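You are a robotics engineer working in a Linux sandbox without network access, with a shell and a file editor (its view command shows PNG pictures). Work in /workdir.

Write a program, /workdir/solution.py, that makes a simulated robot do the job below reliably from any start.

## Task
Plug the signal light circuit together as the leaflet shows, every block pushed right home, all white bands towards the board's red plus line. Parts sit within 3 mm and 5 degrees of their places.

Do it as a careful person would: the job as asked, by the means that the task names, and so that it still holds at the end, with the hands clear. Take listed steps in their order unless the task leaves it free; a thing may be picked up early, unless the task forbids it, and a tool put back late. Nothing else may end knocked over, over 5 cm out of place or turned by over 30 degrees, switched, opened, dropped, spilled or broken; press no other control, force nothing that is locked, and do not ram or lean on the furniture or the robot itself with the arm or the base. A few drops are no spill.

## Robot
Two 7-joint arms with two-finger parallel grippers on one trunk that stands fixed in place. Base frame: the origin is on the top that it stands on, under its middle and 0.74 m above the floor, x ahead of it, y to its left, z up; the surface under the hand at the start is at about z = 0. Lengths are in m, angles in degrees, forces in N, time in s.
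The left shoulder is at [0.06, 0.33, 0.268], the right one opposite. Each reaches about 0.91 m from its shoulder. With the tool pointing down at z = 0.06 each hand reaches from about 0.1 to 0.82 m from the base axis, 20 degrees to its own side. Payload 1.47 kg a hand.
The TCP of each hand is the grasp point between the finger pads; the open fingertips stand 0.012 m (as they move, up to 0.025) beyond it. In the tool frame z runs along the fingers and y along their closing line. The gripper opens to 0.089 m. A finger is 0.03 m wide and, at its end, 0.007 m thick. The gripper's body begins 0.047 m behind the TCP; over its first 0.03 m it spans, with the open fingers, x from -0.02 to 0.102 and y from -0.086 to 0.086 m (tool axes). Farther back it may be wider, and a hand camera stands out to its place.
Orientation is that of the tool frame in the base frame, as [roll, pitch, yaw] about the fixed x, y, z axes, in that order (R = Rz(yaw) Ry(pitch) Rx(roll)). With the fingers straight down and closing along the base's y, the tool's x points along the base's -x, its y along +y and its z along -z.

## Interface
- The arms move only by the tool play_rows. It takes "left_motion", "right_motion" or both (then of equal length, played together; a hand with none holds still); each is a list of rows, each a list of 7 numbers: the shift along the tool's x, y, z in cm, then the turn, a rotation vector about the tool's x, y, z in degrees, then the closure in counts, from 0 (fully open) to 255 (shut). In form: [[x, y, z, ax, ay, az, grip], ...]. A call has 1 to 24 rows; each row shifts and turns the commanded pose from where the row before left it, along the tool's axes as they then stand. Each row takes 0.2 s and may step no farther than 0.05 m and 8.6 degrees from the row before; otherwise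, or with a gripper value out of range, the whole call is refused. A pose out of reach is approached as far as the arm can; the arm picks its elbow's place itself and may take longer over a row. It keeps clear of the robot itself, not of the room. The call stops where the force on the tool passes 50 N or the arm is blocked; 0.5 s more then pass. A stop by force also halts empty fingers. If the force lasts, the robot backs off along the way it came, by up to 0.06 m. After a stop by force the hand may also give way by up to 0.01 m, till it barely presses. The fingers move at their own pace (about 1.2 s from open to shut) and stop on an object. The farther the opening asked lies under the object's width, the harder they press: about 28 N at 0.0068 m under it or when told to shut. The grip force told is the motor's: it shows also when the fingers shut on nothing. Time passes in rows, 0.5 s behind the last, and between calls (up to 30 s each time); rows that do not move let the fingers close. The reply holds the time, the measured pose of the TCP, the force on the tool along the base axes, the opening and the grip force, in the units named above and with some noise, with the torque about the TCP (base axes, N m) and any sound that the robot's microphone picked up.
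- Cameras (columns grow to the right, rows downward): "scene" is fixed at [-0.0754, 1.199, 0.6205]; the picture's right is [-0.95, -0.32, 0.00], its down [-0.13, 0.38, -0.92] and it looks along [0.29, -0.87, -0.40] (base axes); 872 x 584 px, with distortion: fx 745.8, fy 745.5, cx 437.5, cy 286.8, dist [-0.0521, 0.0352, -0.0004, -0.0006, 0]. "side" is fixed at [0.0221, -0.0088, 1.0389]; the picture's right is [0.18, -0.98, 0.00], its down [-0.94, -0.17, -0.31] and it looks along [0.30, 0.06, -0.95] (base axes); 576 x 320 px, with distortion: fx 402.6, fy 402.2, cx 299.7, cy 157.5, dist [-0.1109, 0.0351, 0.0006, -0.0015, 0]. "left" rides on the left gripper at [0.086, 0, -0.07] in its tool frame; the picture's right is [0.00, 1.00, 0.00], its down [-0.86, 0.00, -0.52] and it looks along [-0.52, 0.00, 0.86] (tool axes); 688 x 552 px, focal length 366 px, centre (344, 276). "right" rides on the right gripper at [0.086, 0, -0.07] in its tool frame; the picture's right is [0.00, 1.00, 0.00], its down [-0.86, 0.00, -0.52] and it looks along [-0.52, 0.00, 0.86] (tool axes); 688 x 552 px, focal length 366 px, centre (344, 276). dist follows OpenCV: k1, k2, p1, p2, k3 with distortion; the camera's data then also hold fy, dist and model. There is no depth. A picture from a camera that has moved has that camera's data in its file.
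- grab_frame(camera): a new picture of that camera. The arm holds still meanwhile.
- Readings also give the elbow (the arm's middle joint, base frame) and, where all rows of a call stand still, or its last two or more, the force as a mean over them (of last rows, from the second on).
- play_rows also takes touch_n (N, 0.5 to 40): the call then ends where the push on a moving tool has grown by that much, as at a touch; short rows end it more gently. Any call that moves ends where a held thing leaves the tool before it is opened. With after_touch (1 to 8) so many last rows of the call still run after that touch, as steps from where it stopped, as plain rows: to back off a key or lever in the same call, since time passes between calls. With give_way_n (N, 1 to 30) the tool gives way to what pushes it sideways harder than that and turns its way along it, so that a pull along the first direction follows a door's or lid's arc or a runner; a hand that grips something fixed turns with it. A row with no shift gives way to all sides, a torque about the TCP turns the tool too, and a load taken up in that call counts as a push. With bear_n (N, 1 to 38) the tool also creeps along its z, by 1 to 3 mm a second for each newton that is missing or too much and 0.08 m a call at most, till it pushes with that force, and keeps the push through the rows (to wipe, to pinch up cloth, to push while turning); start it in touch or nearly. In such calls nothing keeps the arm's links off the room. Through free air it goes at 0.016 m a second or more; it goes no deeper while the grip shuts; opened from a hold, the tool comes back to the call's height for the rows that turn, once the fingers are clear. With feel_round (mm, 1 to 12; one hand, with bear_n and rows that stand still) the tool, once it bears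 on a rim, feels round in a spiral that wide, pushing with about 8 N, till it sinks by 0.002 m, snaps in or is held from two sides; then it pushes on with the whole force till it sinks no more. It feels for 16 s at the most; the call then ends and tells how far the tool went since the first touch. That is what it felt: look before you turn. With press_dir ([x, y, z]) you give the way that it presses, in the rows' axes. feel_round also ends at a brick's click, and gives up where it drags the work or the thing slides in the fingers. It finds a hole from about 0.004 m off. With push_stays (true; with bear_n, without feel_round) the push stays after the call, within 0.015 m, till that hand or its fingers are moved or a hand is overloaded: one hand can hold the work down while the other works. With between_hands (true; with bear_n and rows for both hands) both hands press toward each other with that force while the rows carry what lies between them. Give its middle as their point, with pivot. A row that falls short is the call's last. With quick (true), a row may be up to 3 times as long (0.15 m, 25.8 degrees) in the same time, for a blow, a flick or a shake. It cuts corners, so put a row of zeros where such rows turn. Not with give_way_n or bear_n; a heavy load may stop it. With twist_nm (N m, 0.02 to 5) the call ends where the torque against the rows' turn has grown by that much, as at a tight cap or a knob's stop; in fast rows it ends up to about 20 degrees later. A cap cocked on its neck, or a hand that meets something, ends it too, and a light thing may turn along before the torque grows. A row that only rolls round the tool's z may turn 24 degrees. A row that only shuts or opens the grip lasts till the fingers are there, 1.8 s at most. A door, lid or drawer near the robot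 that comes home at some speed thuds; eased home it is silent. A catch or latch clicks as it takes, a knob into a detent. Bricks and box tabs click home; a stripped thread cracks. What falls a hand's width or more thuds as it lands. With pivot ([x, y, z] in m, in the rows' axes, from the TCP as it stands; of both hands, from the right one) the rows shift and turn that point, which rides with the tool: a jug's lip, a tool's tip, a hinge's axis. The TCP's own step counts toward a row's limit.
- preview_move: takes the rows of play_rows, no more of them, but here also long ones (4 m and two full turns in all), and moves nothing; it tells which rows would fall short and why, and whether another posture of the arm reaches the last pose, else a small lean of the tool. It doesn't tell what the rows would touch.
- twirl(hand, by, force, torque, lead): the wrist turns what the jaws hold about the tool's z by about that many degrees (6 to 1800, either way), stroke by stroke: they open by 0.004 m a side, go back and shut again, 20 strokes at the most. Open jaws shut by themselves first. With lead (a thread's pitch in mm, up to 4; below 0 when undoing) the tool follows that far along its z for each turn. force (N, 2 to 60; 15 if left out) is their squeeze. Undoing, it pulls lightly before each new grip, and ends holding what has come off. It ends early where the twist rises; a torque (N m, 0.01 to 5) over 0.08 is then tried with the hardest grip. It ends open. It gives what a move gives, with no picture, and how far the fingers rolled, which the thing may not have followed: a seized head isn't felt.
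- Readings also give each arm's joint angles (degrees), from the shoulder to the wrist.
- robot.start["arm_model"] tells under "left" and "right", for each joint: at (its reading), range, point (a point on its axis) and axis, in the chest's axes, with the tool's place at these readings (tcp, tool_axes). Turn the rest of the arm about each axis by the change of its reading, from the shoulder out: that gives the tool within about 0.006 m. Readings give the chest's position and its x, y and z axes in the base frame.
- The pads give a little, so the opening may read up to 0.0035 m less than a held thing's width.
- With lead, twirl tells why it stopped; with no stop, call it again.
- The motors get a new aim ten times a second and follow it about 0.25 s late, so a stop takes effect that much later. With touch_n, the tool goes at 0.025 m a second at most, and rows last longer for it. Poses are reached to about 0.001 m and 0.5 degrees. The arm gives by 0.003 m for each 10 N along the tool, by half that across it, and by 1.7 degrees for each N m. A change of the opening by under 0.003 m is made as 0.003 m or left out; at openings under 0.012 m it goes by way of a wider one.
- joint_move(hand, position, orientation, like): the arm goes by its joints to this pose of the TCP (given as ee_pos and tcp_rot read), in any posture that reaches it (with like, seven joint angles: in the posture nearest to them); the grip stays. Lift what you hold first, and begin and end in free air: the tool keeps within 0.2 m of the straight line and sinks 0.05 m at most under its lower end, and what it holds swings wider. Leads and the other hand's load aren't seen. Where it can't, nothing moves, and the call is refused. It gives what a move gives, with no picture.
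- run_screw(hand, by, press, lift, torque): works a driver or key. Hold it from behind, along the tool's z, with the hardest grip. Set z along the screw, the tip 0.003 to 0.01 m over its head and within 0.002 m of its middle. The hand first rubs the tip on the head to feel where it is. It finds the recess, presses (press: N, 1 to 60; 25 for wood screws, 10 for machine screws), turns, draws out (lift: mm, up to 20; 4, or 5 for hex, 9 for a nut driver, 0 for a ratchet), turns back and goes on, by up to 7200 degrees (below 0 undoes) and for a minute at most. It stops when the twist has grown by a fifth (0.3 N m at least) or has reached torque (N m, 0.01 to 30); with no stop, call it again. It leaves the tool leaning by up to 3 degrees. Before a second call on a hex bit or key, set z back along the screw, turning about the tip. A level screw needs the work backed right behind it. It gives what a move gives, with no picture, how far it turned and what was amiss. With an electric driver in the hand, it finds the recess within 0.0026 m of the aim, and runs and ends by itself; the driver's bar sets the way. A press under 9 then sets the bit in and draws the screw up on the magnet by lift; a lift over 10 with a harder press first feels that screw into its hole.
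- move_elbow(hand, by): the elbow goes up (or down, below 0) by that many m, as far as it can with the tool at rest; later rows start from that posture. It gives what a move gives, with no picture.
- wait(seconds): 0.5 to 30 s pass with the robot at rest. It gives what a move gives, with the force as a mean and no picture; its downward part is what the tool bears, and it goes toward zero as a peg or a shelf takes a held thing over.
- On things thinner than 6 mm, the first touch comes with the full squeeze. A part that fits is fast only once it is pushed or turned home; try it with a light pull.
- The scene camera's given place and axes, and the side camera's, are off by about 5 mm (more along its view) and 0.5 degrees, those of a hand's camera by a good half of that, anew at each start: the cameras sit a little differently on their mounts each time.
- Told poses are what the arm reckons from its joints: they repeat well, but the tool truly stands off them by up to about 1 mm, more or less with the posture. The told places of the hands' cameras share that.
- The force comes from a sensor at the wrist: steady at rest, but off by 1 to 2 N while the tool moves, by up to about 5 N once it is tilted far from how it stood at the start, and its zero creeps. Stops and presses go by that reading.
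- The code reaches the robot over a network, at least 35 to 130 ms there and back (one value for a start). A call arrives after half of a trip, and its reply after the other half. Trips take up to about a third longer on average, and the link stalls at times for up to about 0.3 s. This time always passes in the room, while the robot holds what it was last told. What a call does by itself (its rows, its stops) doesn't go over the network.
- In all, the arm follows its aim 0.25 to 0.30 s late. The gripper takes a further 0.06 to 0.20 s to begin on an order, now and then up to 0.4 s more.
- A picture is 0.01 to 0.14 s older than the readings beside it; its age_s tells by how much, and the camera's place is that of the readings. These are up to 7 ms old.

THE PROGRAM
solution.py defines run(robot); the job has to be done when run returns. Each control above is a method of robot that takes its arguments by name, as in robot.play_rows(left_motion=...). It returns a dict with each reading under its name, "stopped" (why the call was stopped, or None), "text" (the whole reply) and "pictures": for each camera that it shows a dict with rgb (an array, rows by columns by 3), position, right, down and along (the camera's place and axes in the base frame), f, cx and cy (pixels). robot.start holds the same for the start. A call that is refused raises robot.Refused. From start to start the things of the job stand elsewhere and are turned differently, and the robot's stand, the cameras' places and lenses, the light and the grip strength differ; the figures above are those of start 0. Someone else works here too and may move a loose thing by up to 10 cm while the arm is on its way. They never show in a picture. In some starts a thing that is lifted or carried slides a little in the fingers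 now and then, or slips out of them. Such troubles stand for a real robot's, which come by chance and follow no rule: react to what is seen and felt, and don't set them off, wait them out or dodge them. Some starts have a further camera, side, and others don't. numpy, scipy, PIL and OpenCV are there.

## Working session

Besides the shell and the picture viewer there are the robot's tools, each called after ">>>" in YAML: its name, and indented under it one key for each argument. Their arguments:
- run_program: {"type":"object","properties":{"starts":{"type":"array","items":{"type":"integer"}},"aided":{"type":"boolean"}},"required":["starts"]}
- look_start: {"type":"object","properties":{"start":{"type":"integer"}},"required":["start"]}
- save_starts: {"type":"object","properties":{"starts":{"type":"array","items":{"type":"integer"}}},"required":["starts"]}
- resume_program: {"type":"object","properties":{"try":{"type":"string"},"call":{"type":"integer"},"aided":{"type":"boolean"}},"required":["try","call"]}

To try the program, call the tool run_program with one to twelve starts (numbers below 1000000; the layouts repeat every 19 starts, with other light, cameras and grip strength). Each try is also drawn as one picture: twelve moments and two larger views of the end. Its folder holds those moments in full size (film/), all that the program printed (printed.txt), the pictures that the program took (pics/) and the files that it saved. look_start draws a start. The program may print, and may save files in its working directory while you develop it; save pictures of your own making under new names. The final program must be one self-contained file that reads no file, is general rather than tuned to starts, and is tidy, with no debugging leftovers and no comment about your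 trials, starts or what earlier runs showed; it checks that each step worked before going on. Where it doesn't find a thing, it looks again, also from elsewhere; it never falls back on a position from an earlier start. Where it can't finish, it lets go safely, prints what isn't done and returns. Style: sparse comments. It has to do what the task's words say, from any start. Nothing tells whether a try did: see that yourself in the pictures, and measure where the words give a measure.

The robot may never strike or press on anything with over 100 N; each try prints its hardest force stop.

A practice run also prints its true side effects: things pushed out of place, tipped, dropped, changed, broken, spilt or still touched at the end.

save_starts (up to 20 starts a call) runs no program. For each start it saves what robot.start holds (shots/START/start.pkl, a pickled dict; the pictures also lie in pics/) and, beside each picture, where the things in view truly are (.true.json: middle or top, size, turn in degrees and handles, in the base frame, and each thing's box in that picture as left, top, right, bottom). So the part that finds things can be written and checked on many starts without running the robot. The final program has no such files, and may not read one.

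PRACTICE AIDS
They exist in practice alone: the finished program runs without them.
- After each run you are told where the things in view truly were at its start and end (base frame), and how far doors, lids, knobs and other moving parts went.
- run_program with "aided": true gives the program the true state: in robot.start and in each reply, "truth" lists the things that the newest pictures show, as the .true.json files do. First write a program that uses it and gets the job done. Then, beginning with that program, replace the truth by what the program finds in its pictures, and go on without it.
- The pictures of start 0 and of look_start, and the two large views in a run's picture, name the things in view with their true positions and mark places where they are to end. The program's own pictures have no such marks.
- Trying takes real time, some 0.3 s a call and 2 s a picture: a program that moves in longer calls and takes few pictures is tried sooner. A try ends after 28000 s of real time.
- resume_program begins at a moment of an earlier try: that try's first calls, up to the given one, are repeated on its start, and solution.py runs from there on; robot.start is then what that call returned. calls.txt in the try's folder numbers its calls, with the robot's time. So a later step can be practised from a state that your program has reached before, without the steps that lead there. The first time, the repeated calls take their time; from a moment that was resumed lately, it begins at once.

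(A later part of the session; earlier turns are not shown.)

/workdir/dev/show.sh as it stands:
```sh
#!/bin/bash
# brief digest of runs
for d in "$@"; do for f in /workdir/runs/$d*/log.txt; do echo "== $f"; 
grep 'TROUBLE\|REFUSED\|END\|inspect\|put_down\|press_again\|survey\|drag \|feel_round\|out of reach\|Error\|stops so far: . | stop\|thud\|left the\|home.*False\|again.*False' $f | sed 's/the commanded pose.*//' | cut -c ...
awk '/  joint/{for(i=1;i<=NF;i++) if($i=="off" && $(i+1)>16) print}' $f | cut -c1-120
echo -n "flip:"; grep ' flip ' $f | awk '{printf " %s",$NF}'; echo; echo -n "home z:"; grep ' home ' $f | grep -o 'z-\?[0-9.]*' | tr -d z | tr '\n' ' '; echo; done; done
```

>>> run_program:
  starts: [120,121,122,123,124,125,126,127,128,129,130,131]
  aided: false

```text
start 120: the program ran to its end; ended at 539 s after 337 calls; force stops 0; side effects: none; picture: runs/027_start120/film.png
truly, at the start (base frame, m): plug-in board middle [0.335, -0.08, 0.014], turned -90.0 degrees; battery block middle [0.19, -0.323, 0.01], turned -112.0 degrees; fuse block middle [0.335, 0.197, 0.029], turned -90.0 degrees; link block middle [0.316, -0.395, 0.029], turned -86.0 degrees; green button block middle [0.277, 0.197, 0.029], turned -90.0 degrees; resistor block middle [0.393, 0.133, 0.029], turned -90.0 degrees; green light block middle [0.393, -0.293, 0.033], turned -90.0 degrees; red button block middle [0.451, -0.352, 0.011], turned 73.0 degrees; resistor block middle [0.277, -0.293, 0.029], turned -90.0 degrees; red light block middle [0.216, 0.166, 0.011], turned 31.0 degrees; yellow button block middle [0.335, -0.293, 0.029], turned -90.0 degrees; resistor block middle [0.335, 0.133, 0.029], turned -90.0 degrees; yellow light block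 middle [0.393, 0.197, 0.033], turned 90.0 degrees; signal circuit leaflet middle [0.599, -0.048, 0.133], turned -87.0 degrees; blue block rack middle [0.335, -0.325, 0.011], turned -90.0 degrees; black block rack middle [0.335, 0.165, 0.011], turned -90.0 degrees
truly, at the end (base frame, m): plug-in board middle [0.335, -0.08, 0.014], turned -90.0 degrees; battery block middle [0.283, 0.016, 0.053], turned -90.0 degrees; fuse block middle [0.335, 0.016, 0.035], turned -90.0 degrees; link block middle [0.387, 0.016, 0.036], turned -90.0 degrees; green button block middle [0.283, -0.054, 0.035], turned -90.0 degrees; resistor block middle [0.335, -0.115, 0.035], turned -90.0 degrees; green light block middle [0.387, -0.054, 0.039], turned -90.0 degrees; red button block middle [0.283, -0.115, 0.035], turned -90.0 degrees; resistor block middle [0.335, -0.176, 0.035], turned -90.0 degrees; red light block middle [0.387, -0.115, 0.039], turned -90.0 degrees; yellow button block middle [0.283, -0.176, 0.035], turned -90.0 degrees; resistor block middle [0.335, -0.054, 0.035], turned -90.0 degrees; yellow light block middle [0.387, -0.176, 0.039], turned -90.0 degrees; signal circuit leaflet middle [0.599, -0.048, 0.133], turned -87.0 degrees; black block rack middle [0.335, 0.165, 0.011], turned -90.0 degrees; blue block rack middle [0.335, -0.325, 0.011], turned -90.0 degrees
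The circuit is complete.

start 121: the program ran to its end; ended at 611 s after 376 calls; force stops 0; side effects: none; picture: runs/027_start121/film.png
truly, at the start (base frame, m): plug-in board middle [0.285, -0.03, 0.014], turned -90.0 degrees; battery block middle [0.227, -0.307, 0.047], turned -90.0 degrees; fuse block middle [0.257, 0.281, 0.029], turned -90.0 degrees; link block middle [0.285, -0.307, 0.029], turned -90.0 degrees; green button block middle [0.227, 0.247, 0.029], turned -90.0 degrees; resistor block middle [0.343, 0.183, 0.029], turned -90.0 degrees; green light block middle [0.343, -0.243, 0.033], turned -90.0 degrees; red button block middle [0.343, -0.307, 0.029], turned -90.0 degrees; resistor block middle [0.17, -0.323, 0.011], turned 92.0 degrees; red light block middle [0.16, 0.143, 0.011], turned 30.0 degrees; yellow button block middle [0.285, -0.243, 0.029], turned -90.0 degrees; resistor block middle [0.285, 0.183, 0.029], turned -90.0 degrees; yellow light block middle [0.343, 0.247, 0.033], turned 90.0 degrees; signal circuit leaflet middle [0.543, -0.076, 0.133], turned -96.0 degrees; black block rack middle [0.285, 0.215, 0.011], turned -90.0 degrees; blue block rack middle [0.285, -0.275, 0.011], turned -90.0 degrees
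truly, at the end (base frame, m): plug-in board middle [0.285, -0.03, 0.014], turned -90.0 degrees; battery block middle [0.233, 0.066, 0.053], turned -90.0 degrees; fuse block middle [0.285, 0.066, 0.035], turned -90.0 degrees; link block middle [0.337, 0.066, 0.035], turned -90.0 degrees; green button block middle [0.233, -0.004, 0.035], turned -90.0 degrees; resistor block middle [0.285, -0.065, 0.035], turned -90.0 degrees; green light block middle [0.337, -0.004, 0.039], turned -90.0 degrees; red button block middle [0.233, -0.065, 0.035], turned -90.0 degrees; resistor block middle [0.285, -0.126, 0.035], turned 90.0 degrees; red light block middle [0.337, -0.065, 0.039], turned -90.0 degrees; yellow button block middle [0.233, -0.126, 0.035], turned -90.0 degrees; resistor block middle [0.285, -0.004, 0.035], turned -90.0 degrees; yellow light block middle [0.337, -0.126, 0.039], turned -90.0 degrees; black block rack middle [0.285, 0.215, 0.011], turned -90.0 degrees; signal circuit leaflet middle [0.543, -0.076, 0.133], turned -96.0 degrees; blue block rack middle [0.285, -0.275, 0.011], turned -90.0 degrees
Starting afresh: the right hand did not get hold of the red light.
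The circuit is complete.

start 122: the program did not end by itself; ended at 66 s after 47 calls; force stops 0; side effects: none; picture: runs/027_start122/film.png
truly, at the start (base frame, m): plug-in board middle [0.247, 0.001, 0.014], turned 15.0 degrees; battery block middle [0.185, -0.348, 0.01], turned 133.0 degrees; fuse block middle [0.285, 0.252, 0.029], turned -92.0 degrees; link block middle [0.285, -0.307, 0.029], turned -90.0 degrees; green button block middle [0.227, 0.254, 0.029], turned -92.0 degrees; resistor block middle [0.341, 0.186, 0.029], turned -92.0 degrees; green light block middle [0.395, -0.242, 0.011], turned 86.0 degrees; red button block middle [0.343, -0.307, 0.029], turned -90.0 degrees; resistor block middle [0.163, -0.237, 0.011], turned 88.0 degrees; red light block middle [0.142, 0.192, 0.011], turned -159.0 degrees; yellow button block middle [0.315, -0.187, 0.011], turned 99.0 degrees; resistor block middle [0.283, 0.188, 0.029], turned -92.0 degrees; yellow light block middle [0.343, 0.25, 0.033], turned 88.0 degrees; signal circuit leaflet middle [0.547, -0.029, 0.133], turned -85.0 degrees; blue block rack middle [0.285, -0.275, 0.011], turned -90.0 degrees; black block rack middle [0.284, 0.22, 0.011], turned -92.0 degrees
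truly, at the end (base frame, m): plug-in board middle [0.247, 0.001, 0.014], turned 15.0 degrees; battery block middle [0.185, -0.348, 0.01], turned 133.0 degrees; fuse block middle [0.285, 0.252, 0.029], turned -92.0 degrees; link block middle [0.285, -0.307, 0.029], turned -90.0 degrees; green button block middle [0.227, 0.254, 0.029], turned -92.0 degrees; resistor block middle [0.341, 0.186, 0.029], turned -92.0 degrees; green light block middle [0.395, -0.242, 0.011], turned 86.0 degrees; red button block middle [0.343, -0.307, 0.029], turned -90.0 degrees; resistor block middle [0.163, -0.237, 0.011], turned 88.0 degrees; red light block middle [0.142, 0.192, 0.011], turned -159.0 degrees; yellow button block middle [0.315, -0.187, 0.011], turned 99.0 degrees; resistor block middle [0.283, 0.188, 0.029], turned -92.0 degrees; yellow light block middle [0.343, 0.25, 0.033], turned 88.0 degrees; black block rack middle [0.284, 0.22, 0.011], turned -92.0 degrees; signal circuit leaflet middle [0.547, -0.029, 0.133], turned -85.0 degrees; blue block rack middle [0.285, -0.275, 0.011], turned -90.0 degrees

start 123: the program ran to its end; ended at 705 s after 433 calls; force stops 0; side effects: none; picture: runs/027_start123/film.png
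truly, at the start (base frame, m): plug-in board middle [0.335, 0.07, 0.014], turned -90.0 degrees; battery block middle [0.257, -0.207, 0.047], turned -90.0 degrees; fuse block middle [0.335, 0.347, 0.029], turned -90.0 degrees; link block middle [0.387, -0.276, 0.011], turned 122.0 degrees; green button block middle [0.277, 0.347, 0.029], turned -90.0 degrees; resistor block middle [0.393, 0.283, 0.029], turned -90.0 degrees; green light block middle [0.425, -0.103, 0.011], turned 177.0 degrees; red button block middle [0.442, -0.209, 0.011], turned -173.0 degrees; resistor block middle [0.257, -0.143, 0.029], turned -90.0 degrees; red light block middle [0.221, 0.299, 0.011], turned 94.0 degrees; yellow button block middle [0.358, -0.089, 0.011], turned -11.0 degrees; resistor block middle [0.335, 0.283, 0.029], turned -90.0 degrees; yellow light block middle [0.343, 0.42, 0.011], turned -28.0 degrees; blue block rack middle [0.315, -0.175, 0.011], turned -90.0 degrees; black block rack middle [0.335, 0.315, 0.011], turned -90.0 degrees; signal circuit leaflet middle [0.588, 0.175, 0.133], turned -85.0 degrees
truly, at the end (base frame, m): plug-in board middle [0.334, 0.071, 0.014], turned -90.0 degrees; battery block middle [0.282, 0.167, 0.053], turned -90.0 degrees; fuse block middle [0.334, 0.167, 0.035], turned -90.0 degrees; link block middle [0.386, 0.167, 0.035], turned -90.0 degrees; green button block middle [0.282, 0.097, 0.035], turned -90.0 degrees; resistor block middle [0.334, 0.097, 0.035], turned -90.0 degrees; green light block middle [0.386, 0.097, 0.039], turned -90.0 degrees; red button block middle [0.282, 0.036, 0.035], turned -90.0 degrees; resistor block middle [0.334, -0.025, 0.035], turned -90.0 degrees; red light block middle [0.386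, 0.036, 0.039], turned -90.0 degrees; yellow button block middle [0.282, -0.025, 0.035], turned -90.0 degrees; resistor block middle [0.334, 0.036, 0.035], turned -90.0 degrees; yellow light block middle [0.386, -0.025, 0.039], turned -90.0 degrees; blue block rack middle [0.315, -0.175, 0.011], turned -90.0 degrees; signal circuit leaflet middle [0.588, 0.175, 0.133], turned -85.0 degrees; black block rack middle [0.335, 0.315, 0.011], turned -90.0 degrees
Starting afresh: the right hand did not get hold of the green light.
The circuit is complete.

start 124: the program did not end by itself; ended at 62 s after 42 calls; force stops 0; side effects: none; picture: runs/027_start124/film.png
truly, at the start (base frame, m): plug-in board middle [0.335, 0.07, 0.014], turned -90.0 degrees; battery block middle [0.219, -0.186, 0.01], turned 89.0 degrees; fuse block middle [0.335, 0.347, 0.029], turned -90.0 degrees; link block middle [0.344, -0.205, 0.029], turned -92.0 degrees; green button block middle [0.277, 0.347, 0.029], turned -90.0 degrees; resistor block middle [0.393, 0.283, 0.029], turned -90.0 degrees; green light block middle [0.404, -0.142, 0.033], turned -92.0 degrees; red button block middle [0.402, -0.206, 0.029], turned -92.0 degrees; resistor block middle [0.159, -0.103, 0.011], turned -37.0 degrees; red light block middle [0.277, 0.283, 0.033], turned 90.0 degrees; yellow button block middle [0.346, -0.141, 0.029], turned -92.0 degrees; resistor block middle [0.335, 0.283, 0.029], turned -90.0 degrees; yellow light block middle [0.481, 0.342, 0.011], turned -170.0 degrees; black block rack middle [0.335, 0.315, 0.011], turned -90.0 degrees; blue block rack middle [0.345, -0.173, 0.011], turned -92.0 degrees; signal circuit leaflet middle [0.611,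 0.081, 0.133], turned -91.0 degrees
truly, at the end (base frame, m): plug-in board middle [0.335, 0.07, 0.014], turned -90.0 degrees; battery block middle [0.219, -0.186, 0.01], turned 89.0 degrees; fuse block middle [0.335, 0.347, 0.029], turned -90.0 degrees; link block middle [0.344, -0.205, 0.029], turned -92.0 degrees; green button block middle [0.277, 0.347, 0.029], turned -90.0 degrees; resistor block middle [0.393, 0.283, 0.029], turned -90.0 degrees; green light block middle [0.404, -0.142, 0.033], turned -92.0 degrees; red button block middle [0.402, -0.206, 0.029], turned -92.0 degrees; resistor block middle [0.159, -0.103, 0.011], turned -37.0 degrees; red light block middle [0.277, 0.283, 0.033], turned 90.0 degrees; yellow button block middle [0.346, -0.141, 0.029], turned -92.0 degrees; resistor block middle [0.335, 0.283, 0.029], turned -90.0 degrees; yellow light block middle [0.481, 0.342, 0.011], turned -170.0 degrees; black block rack middle [0.335, 0.315, 0.011], turned -90.0 degrees; signal circuit leaflet middle [0.611, 0.081, 0.133], turned -91.0 degrees; orange t-shirt middle [0.289, 0.647, 0.031], its own corners (two of the hem, then the upper outer ends) [[0.321, 0.658, 0.009], [0.295, 0.665, 0.001], [0.231, 0.733, 0.001], [0.316, 0.547, 0.002]], the middle of its top edge [0.245, 0.63, 0.002], 21% lying open

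start 125: the program ran to its end; ended at 576 s after 355 calls; force stops 0; side effects: none; picture: runs/027_start125/film.png
truly, at the start (base frame, m): plug-in board middle [0.335, 0.07, 0.014], turned -90.0 degrees; battery block middle [0.184, -0.246, 0.01], turned -25.0 degrees; fuse block middle [0.335, 0.347, 0.029], turned -90.0 degrees; link block middle [0.344, -0.219, 0.029], turned -86.0 degrees; green button block middle [0.277, 0.347, 0.029], turned -90.0 degrees; resistor block middle [0.449, 0.294, 0.011], turned -71.0 degrees; green light block middle [0.397, -0.15, 0.033], turned -86.0 degrees; red button block middle [0.401, -0.214, 0.029], turned -86.0 degrees; resistor block middle [0.209, -0.173, 0.011], turned -56.0 degrees; red light block middle [0.277, 0.283, 0.033], turned 90.0 degrees; yellow button block middle [0.339, -0.155, 0.029], turned -86.0 degrees; resistor block middle [0.335, 0.283, 0.029], turned -90.0 degrees; yellow light block middle [0.411, 0.438, 0.011], turned 142.0 degrees; blue block rack middle [0.341, -0.187, 0.011], turned -86.0 degrees; black block rack middle [0.335, 0.315, 0.011], turned -90.0 degrees; signal circuit leaflet middle [0.58, 0.03, 0.133], turned -85.0 degrees
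truly, at the end (base frame, m): plug-in board middle [0.335, 0.07, 0.014], turned -90.0 degrees; battery block middle [0.283, 0.166, 0.053], turned -90.0 degrees; fuse block middle [0.335, 0.166, 0.035], turned -90.0 degrees; link block middle [0.387, 0.166, 0.035], turned -90.0 degrees; green button block middle [0.283, 0.096, 0.035], turned -90.0 degrees; resistor block middle [0.335, -0.026, 0.035], turned 90.0 degrees; green light block middle [0.387, 0.096, 0.039], turned -90.0 degrees; red button block middle [0.283, 0.035, 0.035], turned -90.0 degrees; resistor block middle [0.335, 0.035, 0.035], turned 90.0 degrees; red light block middle [0.387, 0.035, 0.039], turned -90.0 degrees; yellow button block middle [0.283, -0.026, 0.035], turned -90.0 degrees; resistor block middle [0.335, 0.096, 0.035], turned -90.0 degrees; yellow light block middle [0.387, -0.026, 0.039], turned -90.0 degrees; blue block rack middle [0.341, -0.187, 0.011], turned -86.0 degrees; signal circuit leaflet middle [0.58, 0.03, 0.133], turned -85.0 degrees; black block rack middle [0.335, 0.315, 0.011], turned -90.0 degrees
The circuit is complete.

start 126: the program ran to its end; ended at 548 s after 346 calls; force stops 0; side effects: none; picture: runs/027_start126/film.png
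truly, at the start (base frame, m): plug-in board middle [0.335, 0.07, 0.014], turned -90.0 degrees; battery block middle [0.217, -0.24, 0.01], turned 84.0 degrees; fuse block middle [0.335, 0.347, 0.029], turned -90.0 degrees; link block middle [0.346, -0.217, 0.029], turned -87.0 degrees; green button block middle [0.277, 0.347, 0.029], turned -90.0 degrees; resistor block middle [0.393, 0.283, 0.029], turned -90.0 degrees; green light block middle [0.395, -0.093, 0.011], turned 107.0 degrees; red button block middle [0.404, -0.214, 0.029], turned -87.0 degrees; resistor block middle [0.228, -0.143, 0.011], turned 113.0 degrees; red light block middle [0.235, 0.237, 0.011], turned 93.0 degrees; yellow button block middle [0.343, -0.153, 0.029], turned -87.0 degrees; resistor block middle [0.335, 0.283, 0.029], turned -90.0 degrees; yellow light block middle [0.393, 0.347, 0.033], turned 90.0 degrees; blue block rack middle [0.344, -0.185, 0.011], turned -87.0 degrees; signal circuit leaflet middle [0.592, 0.002, 0.133], turned -89.0 degrees; black block rack middle [0.335, 0.315, 0.011], turned -90.0 degrees
truly, at the end (base frame, m): plug-in board middle [0.334, 0.07, 0.014], turned -90.0 degrees; battery block middle [0.282, 0.166, 0.053], turned -90.0 degrees; fuse block middle [0.334, 0.166, 0.036], turned -90.0 degrees; link block middle [0.386, 0.167, 0.036], turned -90.0 degrees; green button block middle [0.282, 0.096, 0.035], turned -90.0 degrees; resistor block middle [0.334, 0.096, 0.035], turned -90.0 degrees; green light block middle [0.386, 0.097, 0.039], turned -90.0 degrees; red button block middle [0.282, 0.035, 0.035], turned -90.0 degrees; resistor block middle [0.335, -0.026, 0.035], turned 90.0 degrees; red light block middle [0.386, 0.036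, 0.039], turned -90.0 degrees; yellow button block middle [0.283, -0.026, 0.035], turned -90.0 degrees; resistor block middle [0.335, 0.035, 0.035], turned -90.0 degrees; yellow light block middle [0.387, -0.025, 0.039], turned -90.0 degrees; signal circuit leaflet middle [0.592, 0.002, 0.133], turned -89.0 degrees; blue block rack middle [0.344, -0.185, 0.011], turned -87.0 degrees; black block rack middle [0.335, 0.315, 0.011], turned -90.0 degrees
The circuit is complete.

start 127: the program ran to its end; ended at 835 s after 512 calls; force stops 0; side effects: none; picture: runs/027_start127/film.png
truly, at the start (base frame, m): plug-in board middle [0.335, 0.02, 0.014], turned -90.0 degrees; battery block middle [0.214, -0.333, 0.01], turned -46.0 degrees; fuse block middle [0.335, 0.297, 0.029], turned -90.0 degrees; link block middle [0.339, -0.248, 0.029], turned -93.0 degrees; green button block middle [0.277, 0.297, 0.029], turned -90.0 degrees; resistor block middle [0.393, 0.233, 0.029], turned -90.0 degrees; green light block middle [0.4, -0.187, 0.033], turned -93.0 degrees; red button block middle [0.396, -0.251, 0.029], turned -93.0 degrees; resistor block middle [0.166, -0.149, 0.011], turned -136.0 degrees; red light block middle [0.199, 0.23, 0.011], turned 81.0 degrees; yellow button block middle [0.342, -0.184, 0.029], turned -93.0 degrees; resistor block middle [0.335, 0.233, 0.029], turned -90.0 degrees; yellow light block middle [0.393, 0.297, 0.033], turned 90.0 degrees; blue block rack middle [0.34, -0.216, 0.011], turned -93.0 degrees; black block rack middle [0.335, 0.265, 0.011], turned -90.0 degrees; signal circuit leaflet middle [0.608, 0.138, 0.133], turned -92.0 degrees
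truly, at the end (base frame, m): plug-in board middle [0.335, 0.02, 0.014], turned -90.0 degrees; battery block middle [0.283, 0.116, 0.053], turned -90.0 degrees; fuse block middle [0.335, 0.116, 0.035], turned -90.0 degrees; link block middle [0.387, 0.116, 0.035], turned -90.0 degrees; green button block middle [0.283, 0.046, 0.035], turned -90.0 degrees; resistor block middle [0.335, 0.046, 0.035], turned -90.0 degrees; green light block middle [0.387, 0.046, 0.039], turned -90.0 degrees; red button block middle [0.283, -0.015, 0.035], turned -90.0 degrees; resistor block middle [0.335, -0.076, 0.035], turned -90.0 degrees; red light block middle [0.387, -0.015, 0.039], turned -90.0 degrees; yellow button block middle [0.283, -0.076, 0.035], turned -90.0 degrees; resistor block middle [0.335, -0.015, 0.035], turned -90.0 degrees; yellow light block middle [0.387, -0.076, 0.039], turned -90.0 degrees; blue block rack middle [0.34, -0.216, 0.011], turned -93.0 degrees; signal circuit leaflet middle [0.608, 0.138, 0.133], turned -92.0 degrees; black block rack middle [0.335, 0.265, 0.011], turned -90.0 degrees
Starting afresh: the resistor is not where it was.
Starting afresh: the resistor is not where it was.
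Starting afresh: the resistor is not where it was.
The circuit is complete.

start 128: the program ran to its end; ended at 599 s after 350 calls; force stops 0; side effects: none; picture: runs/027_start128/film.png
truly, at the start (base frame, m): plug-in board middle [0.299, 0.067, 0.014], turned -42.0 degrees; battery block middle [0.215, -0.237, 0.01], turned -94.0 degrees; fuse block middle [0.335, 0.347, 0.029], turned -90.0 degrees; link block middle [0.335, -0.207, 0.029], turned -90.0 degrees; green button block middle [0.277, 0.347, 0.029], turned -90.0 degrees; resistor block middle [0.393, 0.283, 0.029], turned -90.0 degrees; green light block middle [0.393, -0.143, 0.033], turned -90.0 degrees; red button block middle [0.401, -0.295, 0.011], turned -78.0 degrees; resistor block middle [0.277, -0.143, 0.029], turned -90.0 degrees; red light block middle [0.184, 0.277, 0.011], turned 140.0 degrees; yellow button block middle [0.335, -0.143, 0.029], turned -90.0 degrees; resistor block middle [0.335, 0.283, 0.029], turned -90.0 degrees; yellow light block middle [0.386, 0.444, 0.011], turned -28.0 degrees; black block rack middle [0.335, 0.315, 0.011], turned -90.0 degrees; signal circuit leaflet middle [0.608, -0.004, 0.133], turned -89.0 degrees; blue block rack middle [0.335, -0.175, 0.011], turned -90.0 degrees
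truly, at the end (base frame, m): plug-in board middle [0.299, 0.067, 0.014], turned -42.0 degrees; battery block middle [0.193, 0.093, 0.053], turned -42.0 degrees; fuse block middle [0.228, 0.131, 0.035], turned 138.0 degrees; link block middle [0.263, 0.17, 0.035], turned -42.0 degrees; green button block middle [0.245, 0.046, 0.035], turned -42.0 degrees; resistor block middle [0.325, 0.043, 0.035], turned -42.0 degrees; green light block middle [0.315, 0.123, 0.039], turned -42.0 degrees; red button block middle [0.29, 0.005, 0.035], turned 138.0 degrees; resistor block middle [0.28, 0.085, 0.035], turned -42.0 degrees; red light block middle [0.36, 0.082, 0.039], turned -42.0 degrees; yellow button block middle [0.336, -0.036, 0.035], turned -42.0 degrees; resistor block middle [0.37, 0.003, 0.035], turned -42.0 degrees; yellow light block middle [0.405, 0.041, 0.039], turned -42.0 degrees; blue block rack middle [0.335, -0.175, 0.011], turned -90.0 degrees; black block rack middle [0.335, 0.315, 0.011], turned -90.0 degrees; signal circuit leaflet middle [0.608, -0.004, 0.133], turned -89.0 degrees
The circuit is complete.

start 129: the program ran to its end; ended at 482 s after 307 calls; force stops 0; side effects: none; picture: runs/027_start129/film.png
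truly, at the start (base frame, m): plug-in board middle [0.304, 0.076, 0.014], turned -14.0 degrees; battery block middle [0.265, -0.19, 0.047], turned -93.0 degrees; fuse block middle [0.335, 0.347, 0.029], turned -90.0 degrees; link block middle [0.323, -0.193, 0.029], turned -93.0 degrees; green button block middle [0.277, 0.347, 0.029], turned -90.0 degrees; resistor block middle [0.393, 0.283, 0.029], turned -90.0 degrees; green light block middle [0.44, -0.098, 0.011], turned -82.0 degrees; red button block middle [0.381, -0.197, 0.029], turned -93.0 degrees; resistor block middle [0.269, -0.126, 0.029], turned -93.0 degrees; red light block middle [0.191, 0.284, 0.011], turned 151.0 degrees; yellow button block middle [0.327, -0.129, 0.029], turned -93.0 degrees; resistor block middle [0.335, 0.283, 0.029], turned -90.0 degrees; yellow light block middle [0.393, 0.347, 0.033], turned 90.0 degrees; blue block rack middle [0.325, -0.161, 0.011], turned -93.0 degrees; signal circuit leaflet middle [0.583, 0.009, 0.133], turned -93.0 degrees; black block rack middle [0.335, 0.315, 0.011], turned -90.0 degrees
truly, at the end (base frame, m): plug-in board middle [0.303, 0.075, 0.014], turned -14.0 degrees; battery block middle [0.198, 0.048, 0.053], turned -14.0 degrees; fuse block middle [0.21, 0.098, 0.035], turned 166.0 degrees; link block middle [0.223, 0.149, 0.036], turned -14.0 degrees; green button block middle [0.266, 0.031, 0.035], turned 166.0 degrees; resistor block middle [0.278, 0.081, 0.035], turned 166.0 degrees; green light block middle [0.291, 0.132, 0.039], turned -14.0 degrees; red button block middle [0.325, 0.017, 0.035], turned -14.0 degrees; resistor block middle [0.396, 0.052, 0.035], turned -14.0 degrees; red light block middle [0.35, 0.117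, 0.039], turned -14.0 degrees; yellow button block middle [0.384, 0.002, 0.035], turned -14.0 degrees; resistor block middle [0.337, 0.067, 0.035], turned 166.0 degrees; yellow light block middle [0.409, 0.103, 0.039], turned -14.0 degrees; signal circuit leaflet middle [0.583, 0.009, 0.133], turned -93.0 degrees; blue block rack middle [0.325, -0.161, 0.011], turned -93.0 degrees; black block rack middle [0.335, 0.315, 0.011], turned -90.0 degrees
The circuit is complete.

start 130: the program ran to its end; ended at 542 s after 321 calls; force stops 0; side effects: none; picture: runs/027_start130/film.png
truly, at the start (base frame, m): plug-in board middle [0.329, 0.0, 0.014], turned 179.0 degrees; battery block middle [0.183, -0.265, 0.01], turned -120.0 degrees; fuse block middle [0.335, 0.284, 0.029], turned -88.0 degrees; link block middle [0.335, -0.257, 0.029], turned -90.0 degrees; green button block middle [0.277, 0.282, 0.029], turned -88.0 degrees; resistor block middle [0.395, 0.222, 0.029], turned -88.0 degrees; green light block middle [0.393, -0.193, 0.033], turned -90.0 degrees; red button block middle [0.393, -0.257, 0.029], turned -90.0 degrees; resistor block middle [0.153, -0.174, 0.011], turned -166.0 degrees; red light block middle [0.185, 0.206, 0.011], turned -78.0 degrees; yellow button block middle [0.335, -0.193, 0.029], turned -90.0 degrees; resistor block middle [0.337, 0.22, 0.029], turned -88.0 degrees; yellow light block middle [0.393, 0.286, 0.033], turned 92.0 degrees; signal circuit leaflet middle [0.6, 0.05, 0.133], turned -91.0 degrees; black block rack middle [0.336, 0.252, 0.011], turned -88.0 degrees; blue block rack middle [0.335, -0.225, 0.011], turned -90.0 degrees
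truly, at the end (base frame, m): plug-in board middle [0.328, 0.0, 0.014], turned 179.0 degrees; battery block middle [0.425, 0.05, 0.053], turned 179.0 degrees; fuse block middle [0.424, -0.003, 0.035], turned 179.0 degrees; link block middle [0.423, -0.054, 0.035], turned -1.0 degrees; green button block middle [0.355, 0.051, 0.036], turned 179.0 degrees; resistor block middle [0.354, -0.001, 0.035], turned 179.0 degrees; green light block middle [0.353, -0.053, 0.039], turned 179.0 degrees; red button block middle [0.294, 0.052, 0.035], turned -1.0 degrees; resistor block middle [0.232, 0.002, 0.035], turned 179.0 degrees; red light block middle [0.292, -0.052, 0.039], turned 179.0 degrees; yellow button block middle [0.233, 0.054, 0.035], turned -1.0 degrees; resistor block middle [0.293, 0.0, 0.035], turned 179.0 degrees; yellow light block middle [0.231, -0.051, 0.039], turned 179.0 degrees; blue block rack middle [0.335, -0.225, 0.011], turned -90.0 degrees; black block rack middle [0.336, 0.252, 0.011], turned -88.0 degrees; signal circuit leaflet middle [0.6, 0.05, 0.133], turned -91.0 degrees
The circuit is complete.

start 131: the program ran to its end; ended at 720 s after 430 calls; force stops 0; side effects: none; picture: runs/027_start131/film.png
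truly, at the start (base frame, m): plug-in board middle [0.335, 0.07, 0.014], turned -90.0 degrees; battery block middle [0.157, -0.181, 0.01], turned 61.0 degrees; fuse block middle [0.31, 0.417, 0.011], turned -151.0 degrees; link block middle [0.295, -0.275, 0.011], turned -34.0 degrees; green button block middle [0.277, 0.347, 0.029], turned -90.0 degrees; resistor block middle [0.393, 0.283, 0.029], turned -90.0 degrees; green light block middle [0.406, -0.129, 0.033], turned -87.0 degrees; red button block middle [0.409, -0.193, 0.029], turned -87.0 degrees; resistor block middle [0.216, -0.105, 0.011], turned -53.0 degrees; red light block middle [0.2, 0.294, 0.011], turned 4.0 degrees; yellow button block middle [0.348, -0.132, 0.029], turned -87.0 degrees; resistor block middle [0.335, 0.283, 0.029], turned -90.0 degrees; yellow light block middle [0.46, 0.338, 0.011], turned -114.0 degrees; blue block rack middle [0.349, -0.164, 0.011], turned -87.0 degrees; black block rack middle [0.335, 0.315, 0.011], turned -90.0 degrees; signal circuit leaflet middle [0.582, 0.026, 0.133], turned -94.0 degrees
truly, at the end (base frame, m): plug-in board middle [0.335, 0.07, 0.014], turned -90.0 degrees; battery block middle [0.284, 0.166, 0.053], turned -90.0 degrees; fuse block middle [0.335, 0.166, 0.035], turned 90.0 degrees; link block middle [0.387, 0.166, 0.036], turned 90.0 degrees; green button block middle [0.283, 0.096, 0.035], turned -90.0 degrees; resistor block middle [0.335, 0.096, 0.035], turned -90.0 degrees; green light block middle [0.387, 0.096, 0.039], turned -90.0 degrees; red button block middle [0.283, 0.035, 0.035], turned -90.0 degrees; resistor block middle [0.335, -0.026, 0.035], turned -90.0 degrees; red light block middle [0.387, 0.035,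 0.039], turned -90.0 degrees; yellow button block middle [0.283, -0.026, 0.035], turned -90.0 degrees; resistor block middle [0.335, 0.035, 0.035], turned -90.0 degrees; yellow light block middle [0.387, -0.026, 0.039], turned -90.0 degrees; signal circuit leaflet middle [0.582, 0.026, 0.133], turned -94.0 degrees; blue block rack middle [0.349, -0.164, 0.011], turned -87.0 degrees; black block rack middle [0.335, 0.315, 0.011], turned -90.0 degrees
Starting afresh: the right hand did not get hold of the resistor.
The circuit is complete.
```

```bash
cd /workdir && for s in 122 124; do echo == $s; ls -la runs/027_start$s; cat runs/027_start$s/printed.txt; tail -12 runs/027_start$s/log.txt | cut -c1-220; tail -5 runs/027_start$s/calls.txt; done; free -m; dmesg 2>/dev/null | tail; df -h /workdir /tmp
```

```text
== 122
total 8996
drwxr-xr-x  4 agent agent    4096 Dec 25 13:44 .
drwxr-xr-x 90 agent agent    4096 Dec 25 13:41 ..
-rw-r--r--  1 agent agent     883 Jan  1  1970 calls.txt
drwxr-xr-x  2 agent agent    4096 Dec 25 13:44 film
-rw-r--r--  1 agent agent 1444723 Jan  1  1970 film.png
-rw-r--r--  1 agent agent    2103 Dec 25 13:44 log.txt
drwxr-xr-x  2 agent agent    4096 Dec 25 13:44 pics
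-rw-r--r--  1 agent agent       0 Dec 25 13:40 printed.txt
-rw-r--r--  1 agent agent   93930 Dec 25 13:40 solution.py
-rw-r--r--  1 agent agent 7646723 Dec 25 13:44 views.pkl
  21   20.7   joint right [ 0.415 -0.32   0.22 ] [  59  -16  -53  126  -11   79 -168] off 2.0 0.0887 
  24   23.4   joint left [0.291 0.148 0.27 ] [  40  -21   -5  129    3   89 -154] off 0.0 0.0887 
  25   25.2   joint right [ 0.415 -0.1    0.22 ] [  36    2   -7  114    8   77 -154] off 6.0 0.0887 
  28   30.0   joint left [0.258 0.017 0.145] [ 58 -12   0 145   0  48 -62] off 2.0 0.0887 
  31   34.5   joint left [ 0.228 -0.001  0.145] [ 63 -12   0 145   0  48  63] off 4.0 0.0887 
  34   37.2   joint right [ 0.329 -0.267  0.221] [  16  -11   -3  129    0   92 -154] off 1.0 0.0887 
  35   40.1   joint left [ 0.258 -0.018  0.145] [ -2 -14  61 138  16  49 168] off 0.0 0.0887 
  38   44.4   joint left [0.442 0.379 0.255] [-11 -18   5 131  -3  67 166] off 1.0 0.0887 
  39   47.2   joint right [0.258 0.017 0.145] [ 121  -13  -59  139  -15   49 -168] off 3.0 0.0887 
  42   53.7   joint right [ 0.228 -0.001  0.145] [ 63 -12   0 145   0  48  63] off 1.0 0.0887 
  45   58.3   joint right [ 0.258 -0.018  0.145] [ 58 -12   0 145   0  48 -62] off 1.0 0.0887 
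  47   65.8  board 0 True [-0. -0.  0.  0.  0. -0.]
43 54.8 s wait
44 54.9 s grab_frame
45 58.3 s joint_move
46 65.8 s wait
47 65.8 s grab_frame
== 124
total 8284
drwxr-xr-x  4 agent agent    4096 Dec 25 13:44 .
drwxr-xr-x 90 agent agent    4096 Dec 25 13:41 ..
-rw-r--r--  1 agent agent     792 Jan  1  1970 calls.txt
drwxr-xr-x  2 agent agent    4096 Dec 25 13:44 film
-rw-r--r--  1 agent agent 1446673 Jan  1  1970 film.png
-rw-r--r--  1 agent agent    1952 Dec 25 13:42 log.txt
drwxr-xr-x  2 agent agent    4096 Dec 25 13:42 pics
-rw-r--r--  1 agent agent       0 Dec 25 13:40 printed.txt
-rw-r--r--  1 agent agent   93930 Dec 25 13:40 solution.py
-rw-r--r--  1 agent agent 6910147 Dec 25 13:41 views.pkl
  13   16.9   joint left [0.415 0.1   0.22 ] [  36    2   -7  114    8   77 -154] off 10.0 0.0889 
  16   20.3   joint right [ 0.255 -0.1    0.22 ] [  41  -24    1  140   11   75 -142] off 0.0 0.0889 
  19   23.2   joint right [ 0.255 -0.32   0.22 ] [  32  -48  -24  152  -13   88 -160] off 1.0 0.0889 
  22   26.9   joint right [ 0.415 -0.32   0.22 ] [  59  -16  -53  126  -11   79 -168] off 2.0 0.0889 
  25   30.4   joint left [0.278 0.183 0.234] [  31   -6   -1  124    4  102 -154] off 0.0 0.0889 
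  26   33.0   joint right [ 0.415 -0.1    0.22 ] [  35    2   -7  114    8   77 -154] off 10.0 0.0889 
  29   37.6   joint left [0.347 0.09  0.145] [ 40 -12   0 144   0  48 -80] off 3.0 0.0889 
  32   42.4   joint left [0.317 0.073 0.145] [ 45 -14   0 146   0  48  45] off 2.0 0.0889 
  35   46.1   joint right [ 0.337 -0.203  0.276] [  28  -31   -6  136    2   78 -154] off 1.0 0.0889 
  36   49.2   joint left [0.347 0.055 0.145] [ 39  -7   5 140   1  48 163] off 5.0 0.0889 
  39   52.6   joint left [0.352 0.452 0.225] [-14 -19  -6 135  -5  77 162] off 1.0 0.0889 
  40   60.5   joint right [0.347 0.09  0.145] [ 88  15 -35 115  11  53 168] off 4.0 0.0889 
38 50.5 s grab_frame
39 52.6 s joint_move
40 60.5 s joint_move
41 61.6 s wait
42 61.7 s grab_frame
               total        used        free      shared  buff/cache   available
Mem:            3984         374        3319          13         519        3609
Swap:              0           0           0
Filesystem      Size  Used Avail Use% Mounted on
/dev/vda        252G  6.7G   75G   9% /
/dev/vda        252G  6.7G   75G   9% /
```

```bash
cd /workdir && dev/show.sh 027; du -sh runs /tmp 2>/dev/null
```

```text
== /workdir/runs/027_start120/log.txt
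   2    2.5 survey green light 
 153  250.1 drag right red button None c0.1 at [ 0.4512 -0.3475  0.0105]
 337  538.6 END real 1157
flip: 0.247 0.113 0.293 0.169
home z:0.6 -1.8 -0.3 0.2 -1.3 -1.0 -0.6 0.0 -0.4 -1.0 -0.2 -1.7 0.3 -0.4 -0.2 0.1 -1.1 -0.7 -0.5 -0.8 -0.8 0.2 0.0 -0.1 
== /workdir/runs/027_start121/log.txt
   2    2.5 survey green light 
 109  174.0 TROUBLE take the right hand did not get hold of the red light
 111  179.4 survey red light 
 139  215.6 drag right red light None c0.8 at [0.1067 0.2082 0.0105]
 241  388.3 drag right resistor None c1.1 at [ 0.1703 -0.3188  0.0105]
 266  438.9 REFUSED joint_move it found no way there; nothing moved
 376  611.3 END real 1190
flip: 0.301 0.116 0.117 0.119 0.102 0.303 0.176
home z:-0.3 -0.9 -0.5 0.4 -0.7 -0.6 -0.7 -0.9 -0.8 -0.2 -1.0 -0.7 0.4 -0.7 0.2 -0.1 -1.1 -0.3 -0.5 -0.5 -0.2 0.2 -0.1 -0.3 
== /workdir/runs/027_start122/log.txt
   2    2.7 survey green light 
flip:
home z:
== /workdir/runs/027_start123/log.txt
   2    2.4 survey green light 
  56   99.1 TROUBLE take the right hand did not get hold of the green light
  58  104.6 survey green light 
 152  258.1 drag right red light None c0.4 at [0.2211 0.299  0.0105]
 197  332.5   rows left 2 [0. 0. 0. 0. 0. 0.] 255 {'bear_n': 20, 'feel_round': 5, 'press_dir': [-0.015254772917716042, -6.440772219440911e-17, 0.9998836391816942]} -> [0.3885, 0.0346, 0.0587] [0.0, 1.3, 0.8] 0.
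 305  492.2 drag left yellow button None c0.1 at [ 0.3622 -0.0896  0.0105]
 350  574.2   rows left 2 [0. 0. 0. 0. 0. 0.] 255 {'bear_n': 20, 'feel_round': 5, 'press_dir': [0.018899429001072623, -1.0100300841420445e-16, 0.9998213898409222]} -> [0.2835, -0.0261, 0.0573] [-0.1, 1.3, 0.9] 
 402  657.4   rows left 2 [0. 0. 0. 0. 0. 0.] 255 {'bear_n': 20, 'feel_round': 5, 'press_dir': [0.0017453282743860007, -7.277044601957588e-22, 0.9999984769134466]} -> [0.3346, 0.1659, 0.0574] [0.0, 0.6, 1.5] 0.
 433  704.8 END real 1306
flip: 0.111 0.119 0.131 0.130 0.104 0.111 0.207
home z:-0.8 -2.2 -0.4 0.4 -1.3 -0.4 -0.6 -1.1 -0.0 0.0 -0.5 -2.0 -0.0 -1.3 -0.4 -0.1 -1.2 -0.5 -0.4 -1.0 -0.5 -0.6 -0.9 -0.5 
== /workdir/runs/027_start124/log.txt
   2    2.5 survey green light 
flip:
home z:
== /workdir/runs/027_start125/log.txt
   2    2.4 survey green light 
 113  190.0   rows right 2 [0. 0. 0. 0. 0. 0.] 255 {'bear_n': 20, 'feel_round': 5, 'press_dir': [-3.306639154302106e-06, 2.299255762203275e-19, 0.9999999999945326]} -> [0.3864, 0.0349, 0.0571] [-0.4, -0.5, 0.6]
 206  342.7 drag left resistor None c0.2 at [0.4498 0.2908 0.0105]
 355  576.3 END real 1133
flip: 0.315 0.311 0.085 0.165
home z:-0.5 -0.2 -0.3 -0.6 -0.9 -0.4 -0.9 -1.1 -1.6 -0.7 -1.0 -2.3 0.5 -0.6 -0.3 0.1 -0.8 -0.6 -0.2 -0.2 -0.6 0.3 0.2 0.0 
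== /workdir/runs/027_start126/log.txt
   2    2.3 survey green light 
  79  133.4   rows left 2 [0. 0. 0. 0. 0. 0.] 255 {'bear_n': 20, 'feel_round': 5, 'press_dir': [0.010745399359998709, 7.277259297794231e-17, 0.9999422665297202]} -> [0.3853, 0.0957, 0.0576] [0.1, -0.4, 1.1] 0.0
 184  298.4   rows right 2 [0. 0. 0. 0. 0. 0.] 255 {'bear_n': 20, 'feel_round': 5, 'press_dir': [-0.0034833138286276917, 2.288199010925141e-19, 0.9999939332439829]} -> [0.2842, 0.0349, 0.0566] [0.7, -0.7, 0.7] 
 305  484.9 REFUSED joint_move it found no way there; nothing moved
 346  548.2 END real 1125
flip: 0.117 0.111 0.284 0.151
home z:-0.7 -1.9 -0.8 -1.2 -1.0 -1.2 -0.3 -1.3 -1.7 0.4 1.1 -1.3 0.1 -0.7 -0.1 0.1 -0.4 -0.5 -0.5 -0.5 -0.5 0.2 0.6 -0.5 
== /workdir/runs/027_start127/log.txt
   2    2.5 survey green light 
  62  107.8   rows right 2 [0. 0. 0. 0. 0. 0.] 255 {'bear_n': 20, 'feel_round': 5, 'press_dir': [-0.003490651316787469, -4.370473993318705e-22, 0.999993907658134]} -> [0.388, 0.0459, 0.0568] [-0.1, -0.2, 0.3] 0
 189  319.8   rows left 2 [0. 0. 0. 0. 0. 0.] 255 {'bear_n': 20, 'feel_round': 5, 'press_dir': [-0.00174532793778928, 9.945632140683136e-19, 0.999998476914035]} -> [0.3873, -0.0756, 0.0571] [0.4, 0.2, 1.1] 0.02
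 200  337.2  again 39 resistor False [ 0.  0. -0.  0.  0. -0.] e0.51 b0.27 m0.57 s1.00
 200  337.2 TROUBLE take the resistor is not where it was
 201  338.7 survey resistor 
 275  457.3  again 60 resistor False [ 0. -0.  0.  0.  0. -0.] e0.44 b0.53 m0.50 s1.00
 275  457.3 TROUBLE take the resistor is not where it was
 276  458.7 survey resistor 
 308  511.7  again 69 resistor False [0. 0. 0. 0. 0. 0.] e0.56 b0.23 m0.40 s1.00
 308  511.7 TROUBLE take the resistor is not where it was
 309  513.1 survey resistor 
 475  777.9 REFUSED joint_move it found no way there; nothing moved
 512  834.9 END real 1448
  43   66.3   joint right [0.316 0.019 0.145] [ 54   0   0 132   0  48  54] off 23.0 0.0888 
  46   70.9   joint right [0.346 0.002 0.145] [ 49   0   0 131   0  48 -71] off 21.0 0.0888 
flip: 0.323 0.114 0.267 0.189
home z:-0.2 -0.9 1.6 -0.6 -0.4 -0.5 -0.2 0.3 -0.9 -0.3 -0.2 0.1 0.4 -0.4 -0.3 0.2 -0.8 -0.4 -0.5 -0.4 -0.7 0.2 -0.6 -0.4 
== /workdir/runs/027_start128/log.txt
   2    2.3 survey green light 
 292  496.9 drag left battery None c0.2 at [ 0.216  -0.2217  0.0105]
 350  598.7 END real 1257
flip: 0.288 0.101 0.111 0.186 0.191 0.183
home z:-1.0 -1.6 -0.9 2.0 -0.6 1.5 -0.6 -0.4 -1.3 0.5 0.1 -0.7 -0.6 -0.7 -0.4 -0.9 -1.2 -0.5 0.2 -0.5 -0.7 -0.4 -0.2 -0.7 
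== /workdir/runs/027_start129/log.txt
   2    2.2 survey green light 
 307  481.5 END real 1011
flip: 0.113 0.100 0.295 0.238
home z:0.0 -0.7 -1.1 2.7 -1.2 -1.9 -0.2 -1.1 -0.3 0.9 -0.4 -2.2 -0.5 -0.9 -0.8 -0.3 -0.7 -0.6 -0.3 0.2 0.1 -0.3 -1.0 -1.0 
== /workdir/runs/027_start130/log.txt
   2    2.7 survey green light 
 133  234.9   rows left 2 [0. 0. 0. 0. 0. 0.] 255 {'bear_n': 20, 'feel_round': 5, 'press_dir': [-0.013009972857678414, -1.1792151695847687e-16, 0.9999153667217252]} -> [0.293, -0.0517, 0.0575] [0.3, 0.3, 0.5] 0
 321  541.4 END real 1084
flip: 0.319 0.115 0.283 0.167
home z:-1.5 -0.9 1.5 0.8 -0.7 -0.3 -0.9 -1.3 -0.6 -1.1 -1.2 -1.4 -0.3 -0.7 0.4 -0.3 -0.7 -0.8 -1.1 -0.6 -0.9 -0.5 -0.2 -0.4 
== /workdir/runs/027_start131/log.txt
   2    2.6 survey green light 
  61  109.9   rows right 2 [0. 0. 0. 0. 0. 0.] 255 {'bear_n': 20, 'feel_round': 5, 'press_dir': [-1.0005244747374608e-06, 1.3085443348334912e-20, 0.9999999999994992]} -> [0.3861, 0.0958, 0.0571] [0.2, 0.3, 0.9]
 100  173.6 drag right red light None c0.6 at [0.2001 0.2941 0.0105]
 227  385.6 TROUBLE take the right hand did not get hold of the resistor
 229  391.2 survey resistor 
 430  720.1 END real 1342
flip: 0.313 0.180 0.178 0.116 0.110 0.189
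home z:-0.5 -0.4 -0.5 -0.5 -1.4 -0.2 -0.7 0.1 -0.8 -0.6 -0.6 0.5 0.6 -0.6 -0.2 -0.1 -1.1 -0.7 -0.6 -0.6 -1.5 0.3 0.4 -0.2 
4.7G	runs
533M	/tmp
```

```bash
cd /workdir && grep -n "\.open\b\|\.fits\|\.maps\|\.grey\|develop" src/*.py dev/hook.py dev/lib.py | cut -c1-170
```

```text
src/35_view.py:38:        self.develop()
src/35_view.py:40:    def develop(self):
src/35_view.py:42:        self.grey = rgb[..., 1].copy()
src/35_view.py:43:        self.height, self.width = self.grey.shape
src/35_view.py:44:        self.open = self.past_fingers()
src/35_view.py:46:        fits = COLOUR_TABLE[:, r * 4096 + g * 64 + b] * self.open
src/35_view.py:48:        share = cv2.blur(self.open, around) + 1e-3
src/35_view.py:58:        self.fits = (255 * fits).astype(np.uint8)
src/35_view.py:59:        self.maps = (127.5 * np.array(maps) * self.open + 128).clip(0, 255).astype(np.uint8)
src/35_view.py:95:        seen = self.sample(self.open, self.project(points)) > 0.9
src/35_view.py:117:        return (self.sample(self.maps, pixels, channel).astype(np.float32) - 128) / 127.5
src/35_view.py:129:            match = cv2.matchTemplate(-self.sample(self.grey, self.project(area)).astype(np.float32),
src/35_view.py:182:            fit = view.sample(view.fits, view.project(apply(T, shape.points[keep])), shape.channel[keep].clip(0)) / 255
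src/40_world.py:17:        seen = view.sample(view.open, pixels)
src/40_world.py:18:        total += seen * (view.sample(view.fits, pixels, CHANNEL[colour]) / 127.5 - 1)
src/40_world.py:133:            return sum(view.sample(view.fits, view.project(apply(T, line)), CHANNEL["red"]).mean() for view in views)
src/40_world.py:185:            view.develop()
src/40_world.py:234:            inner, outer = (cv2.blur(cv2.blur(view.fits[channel], (k, k)), (k, k)).astype(np.float32)
```

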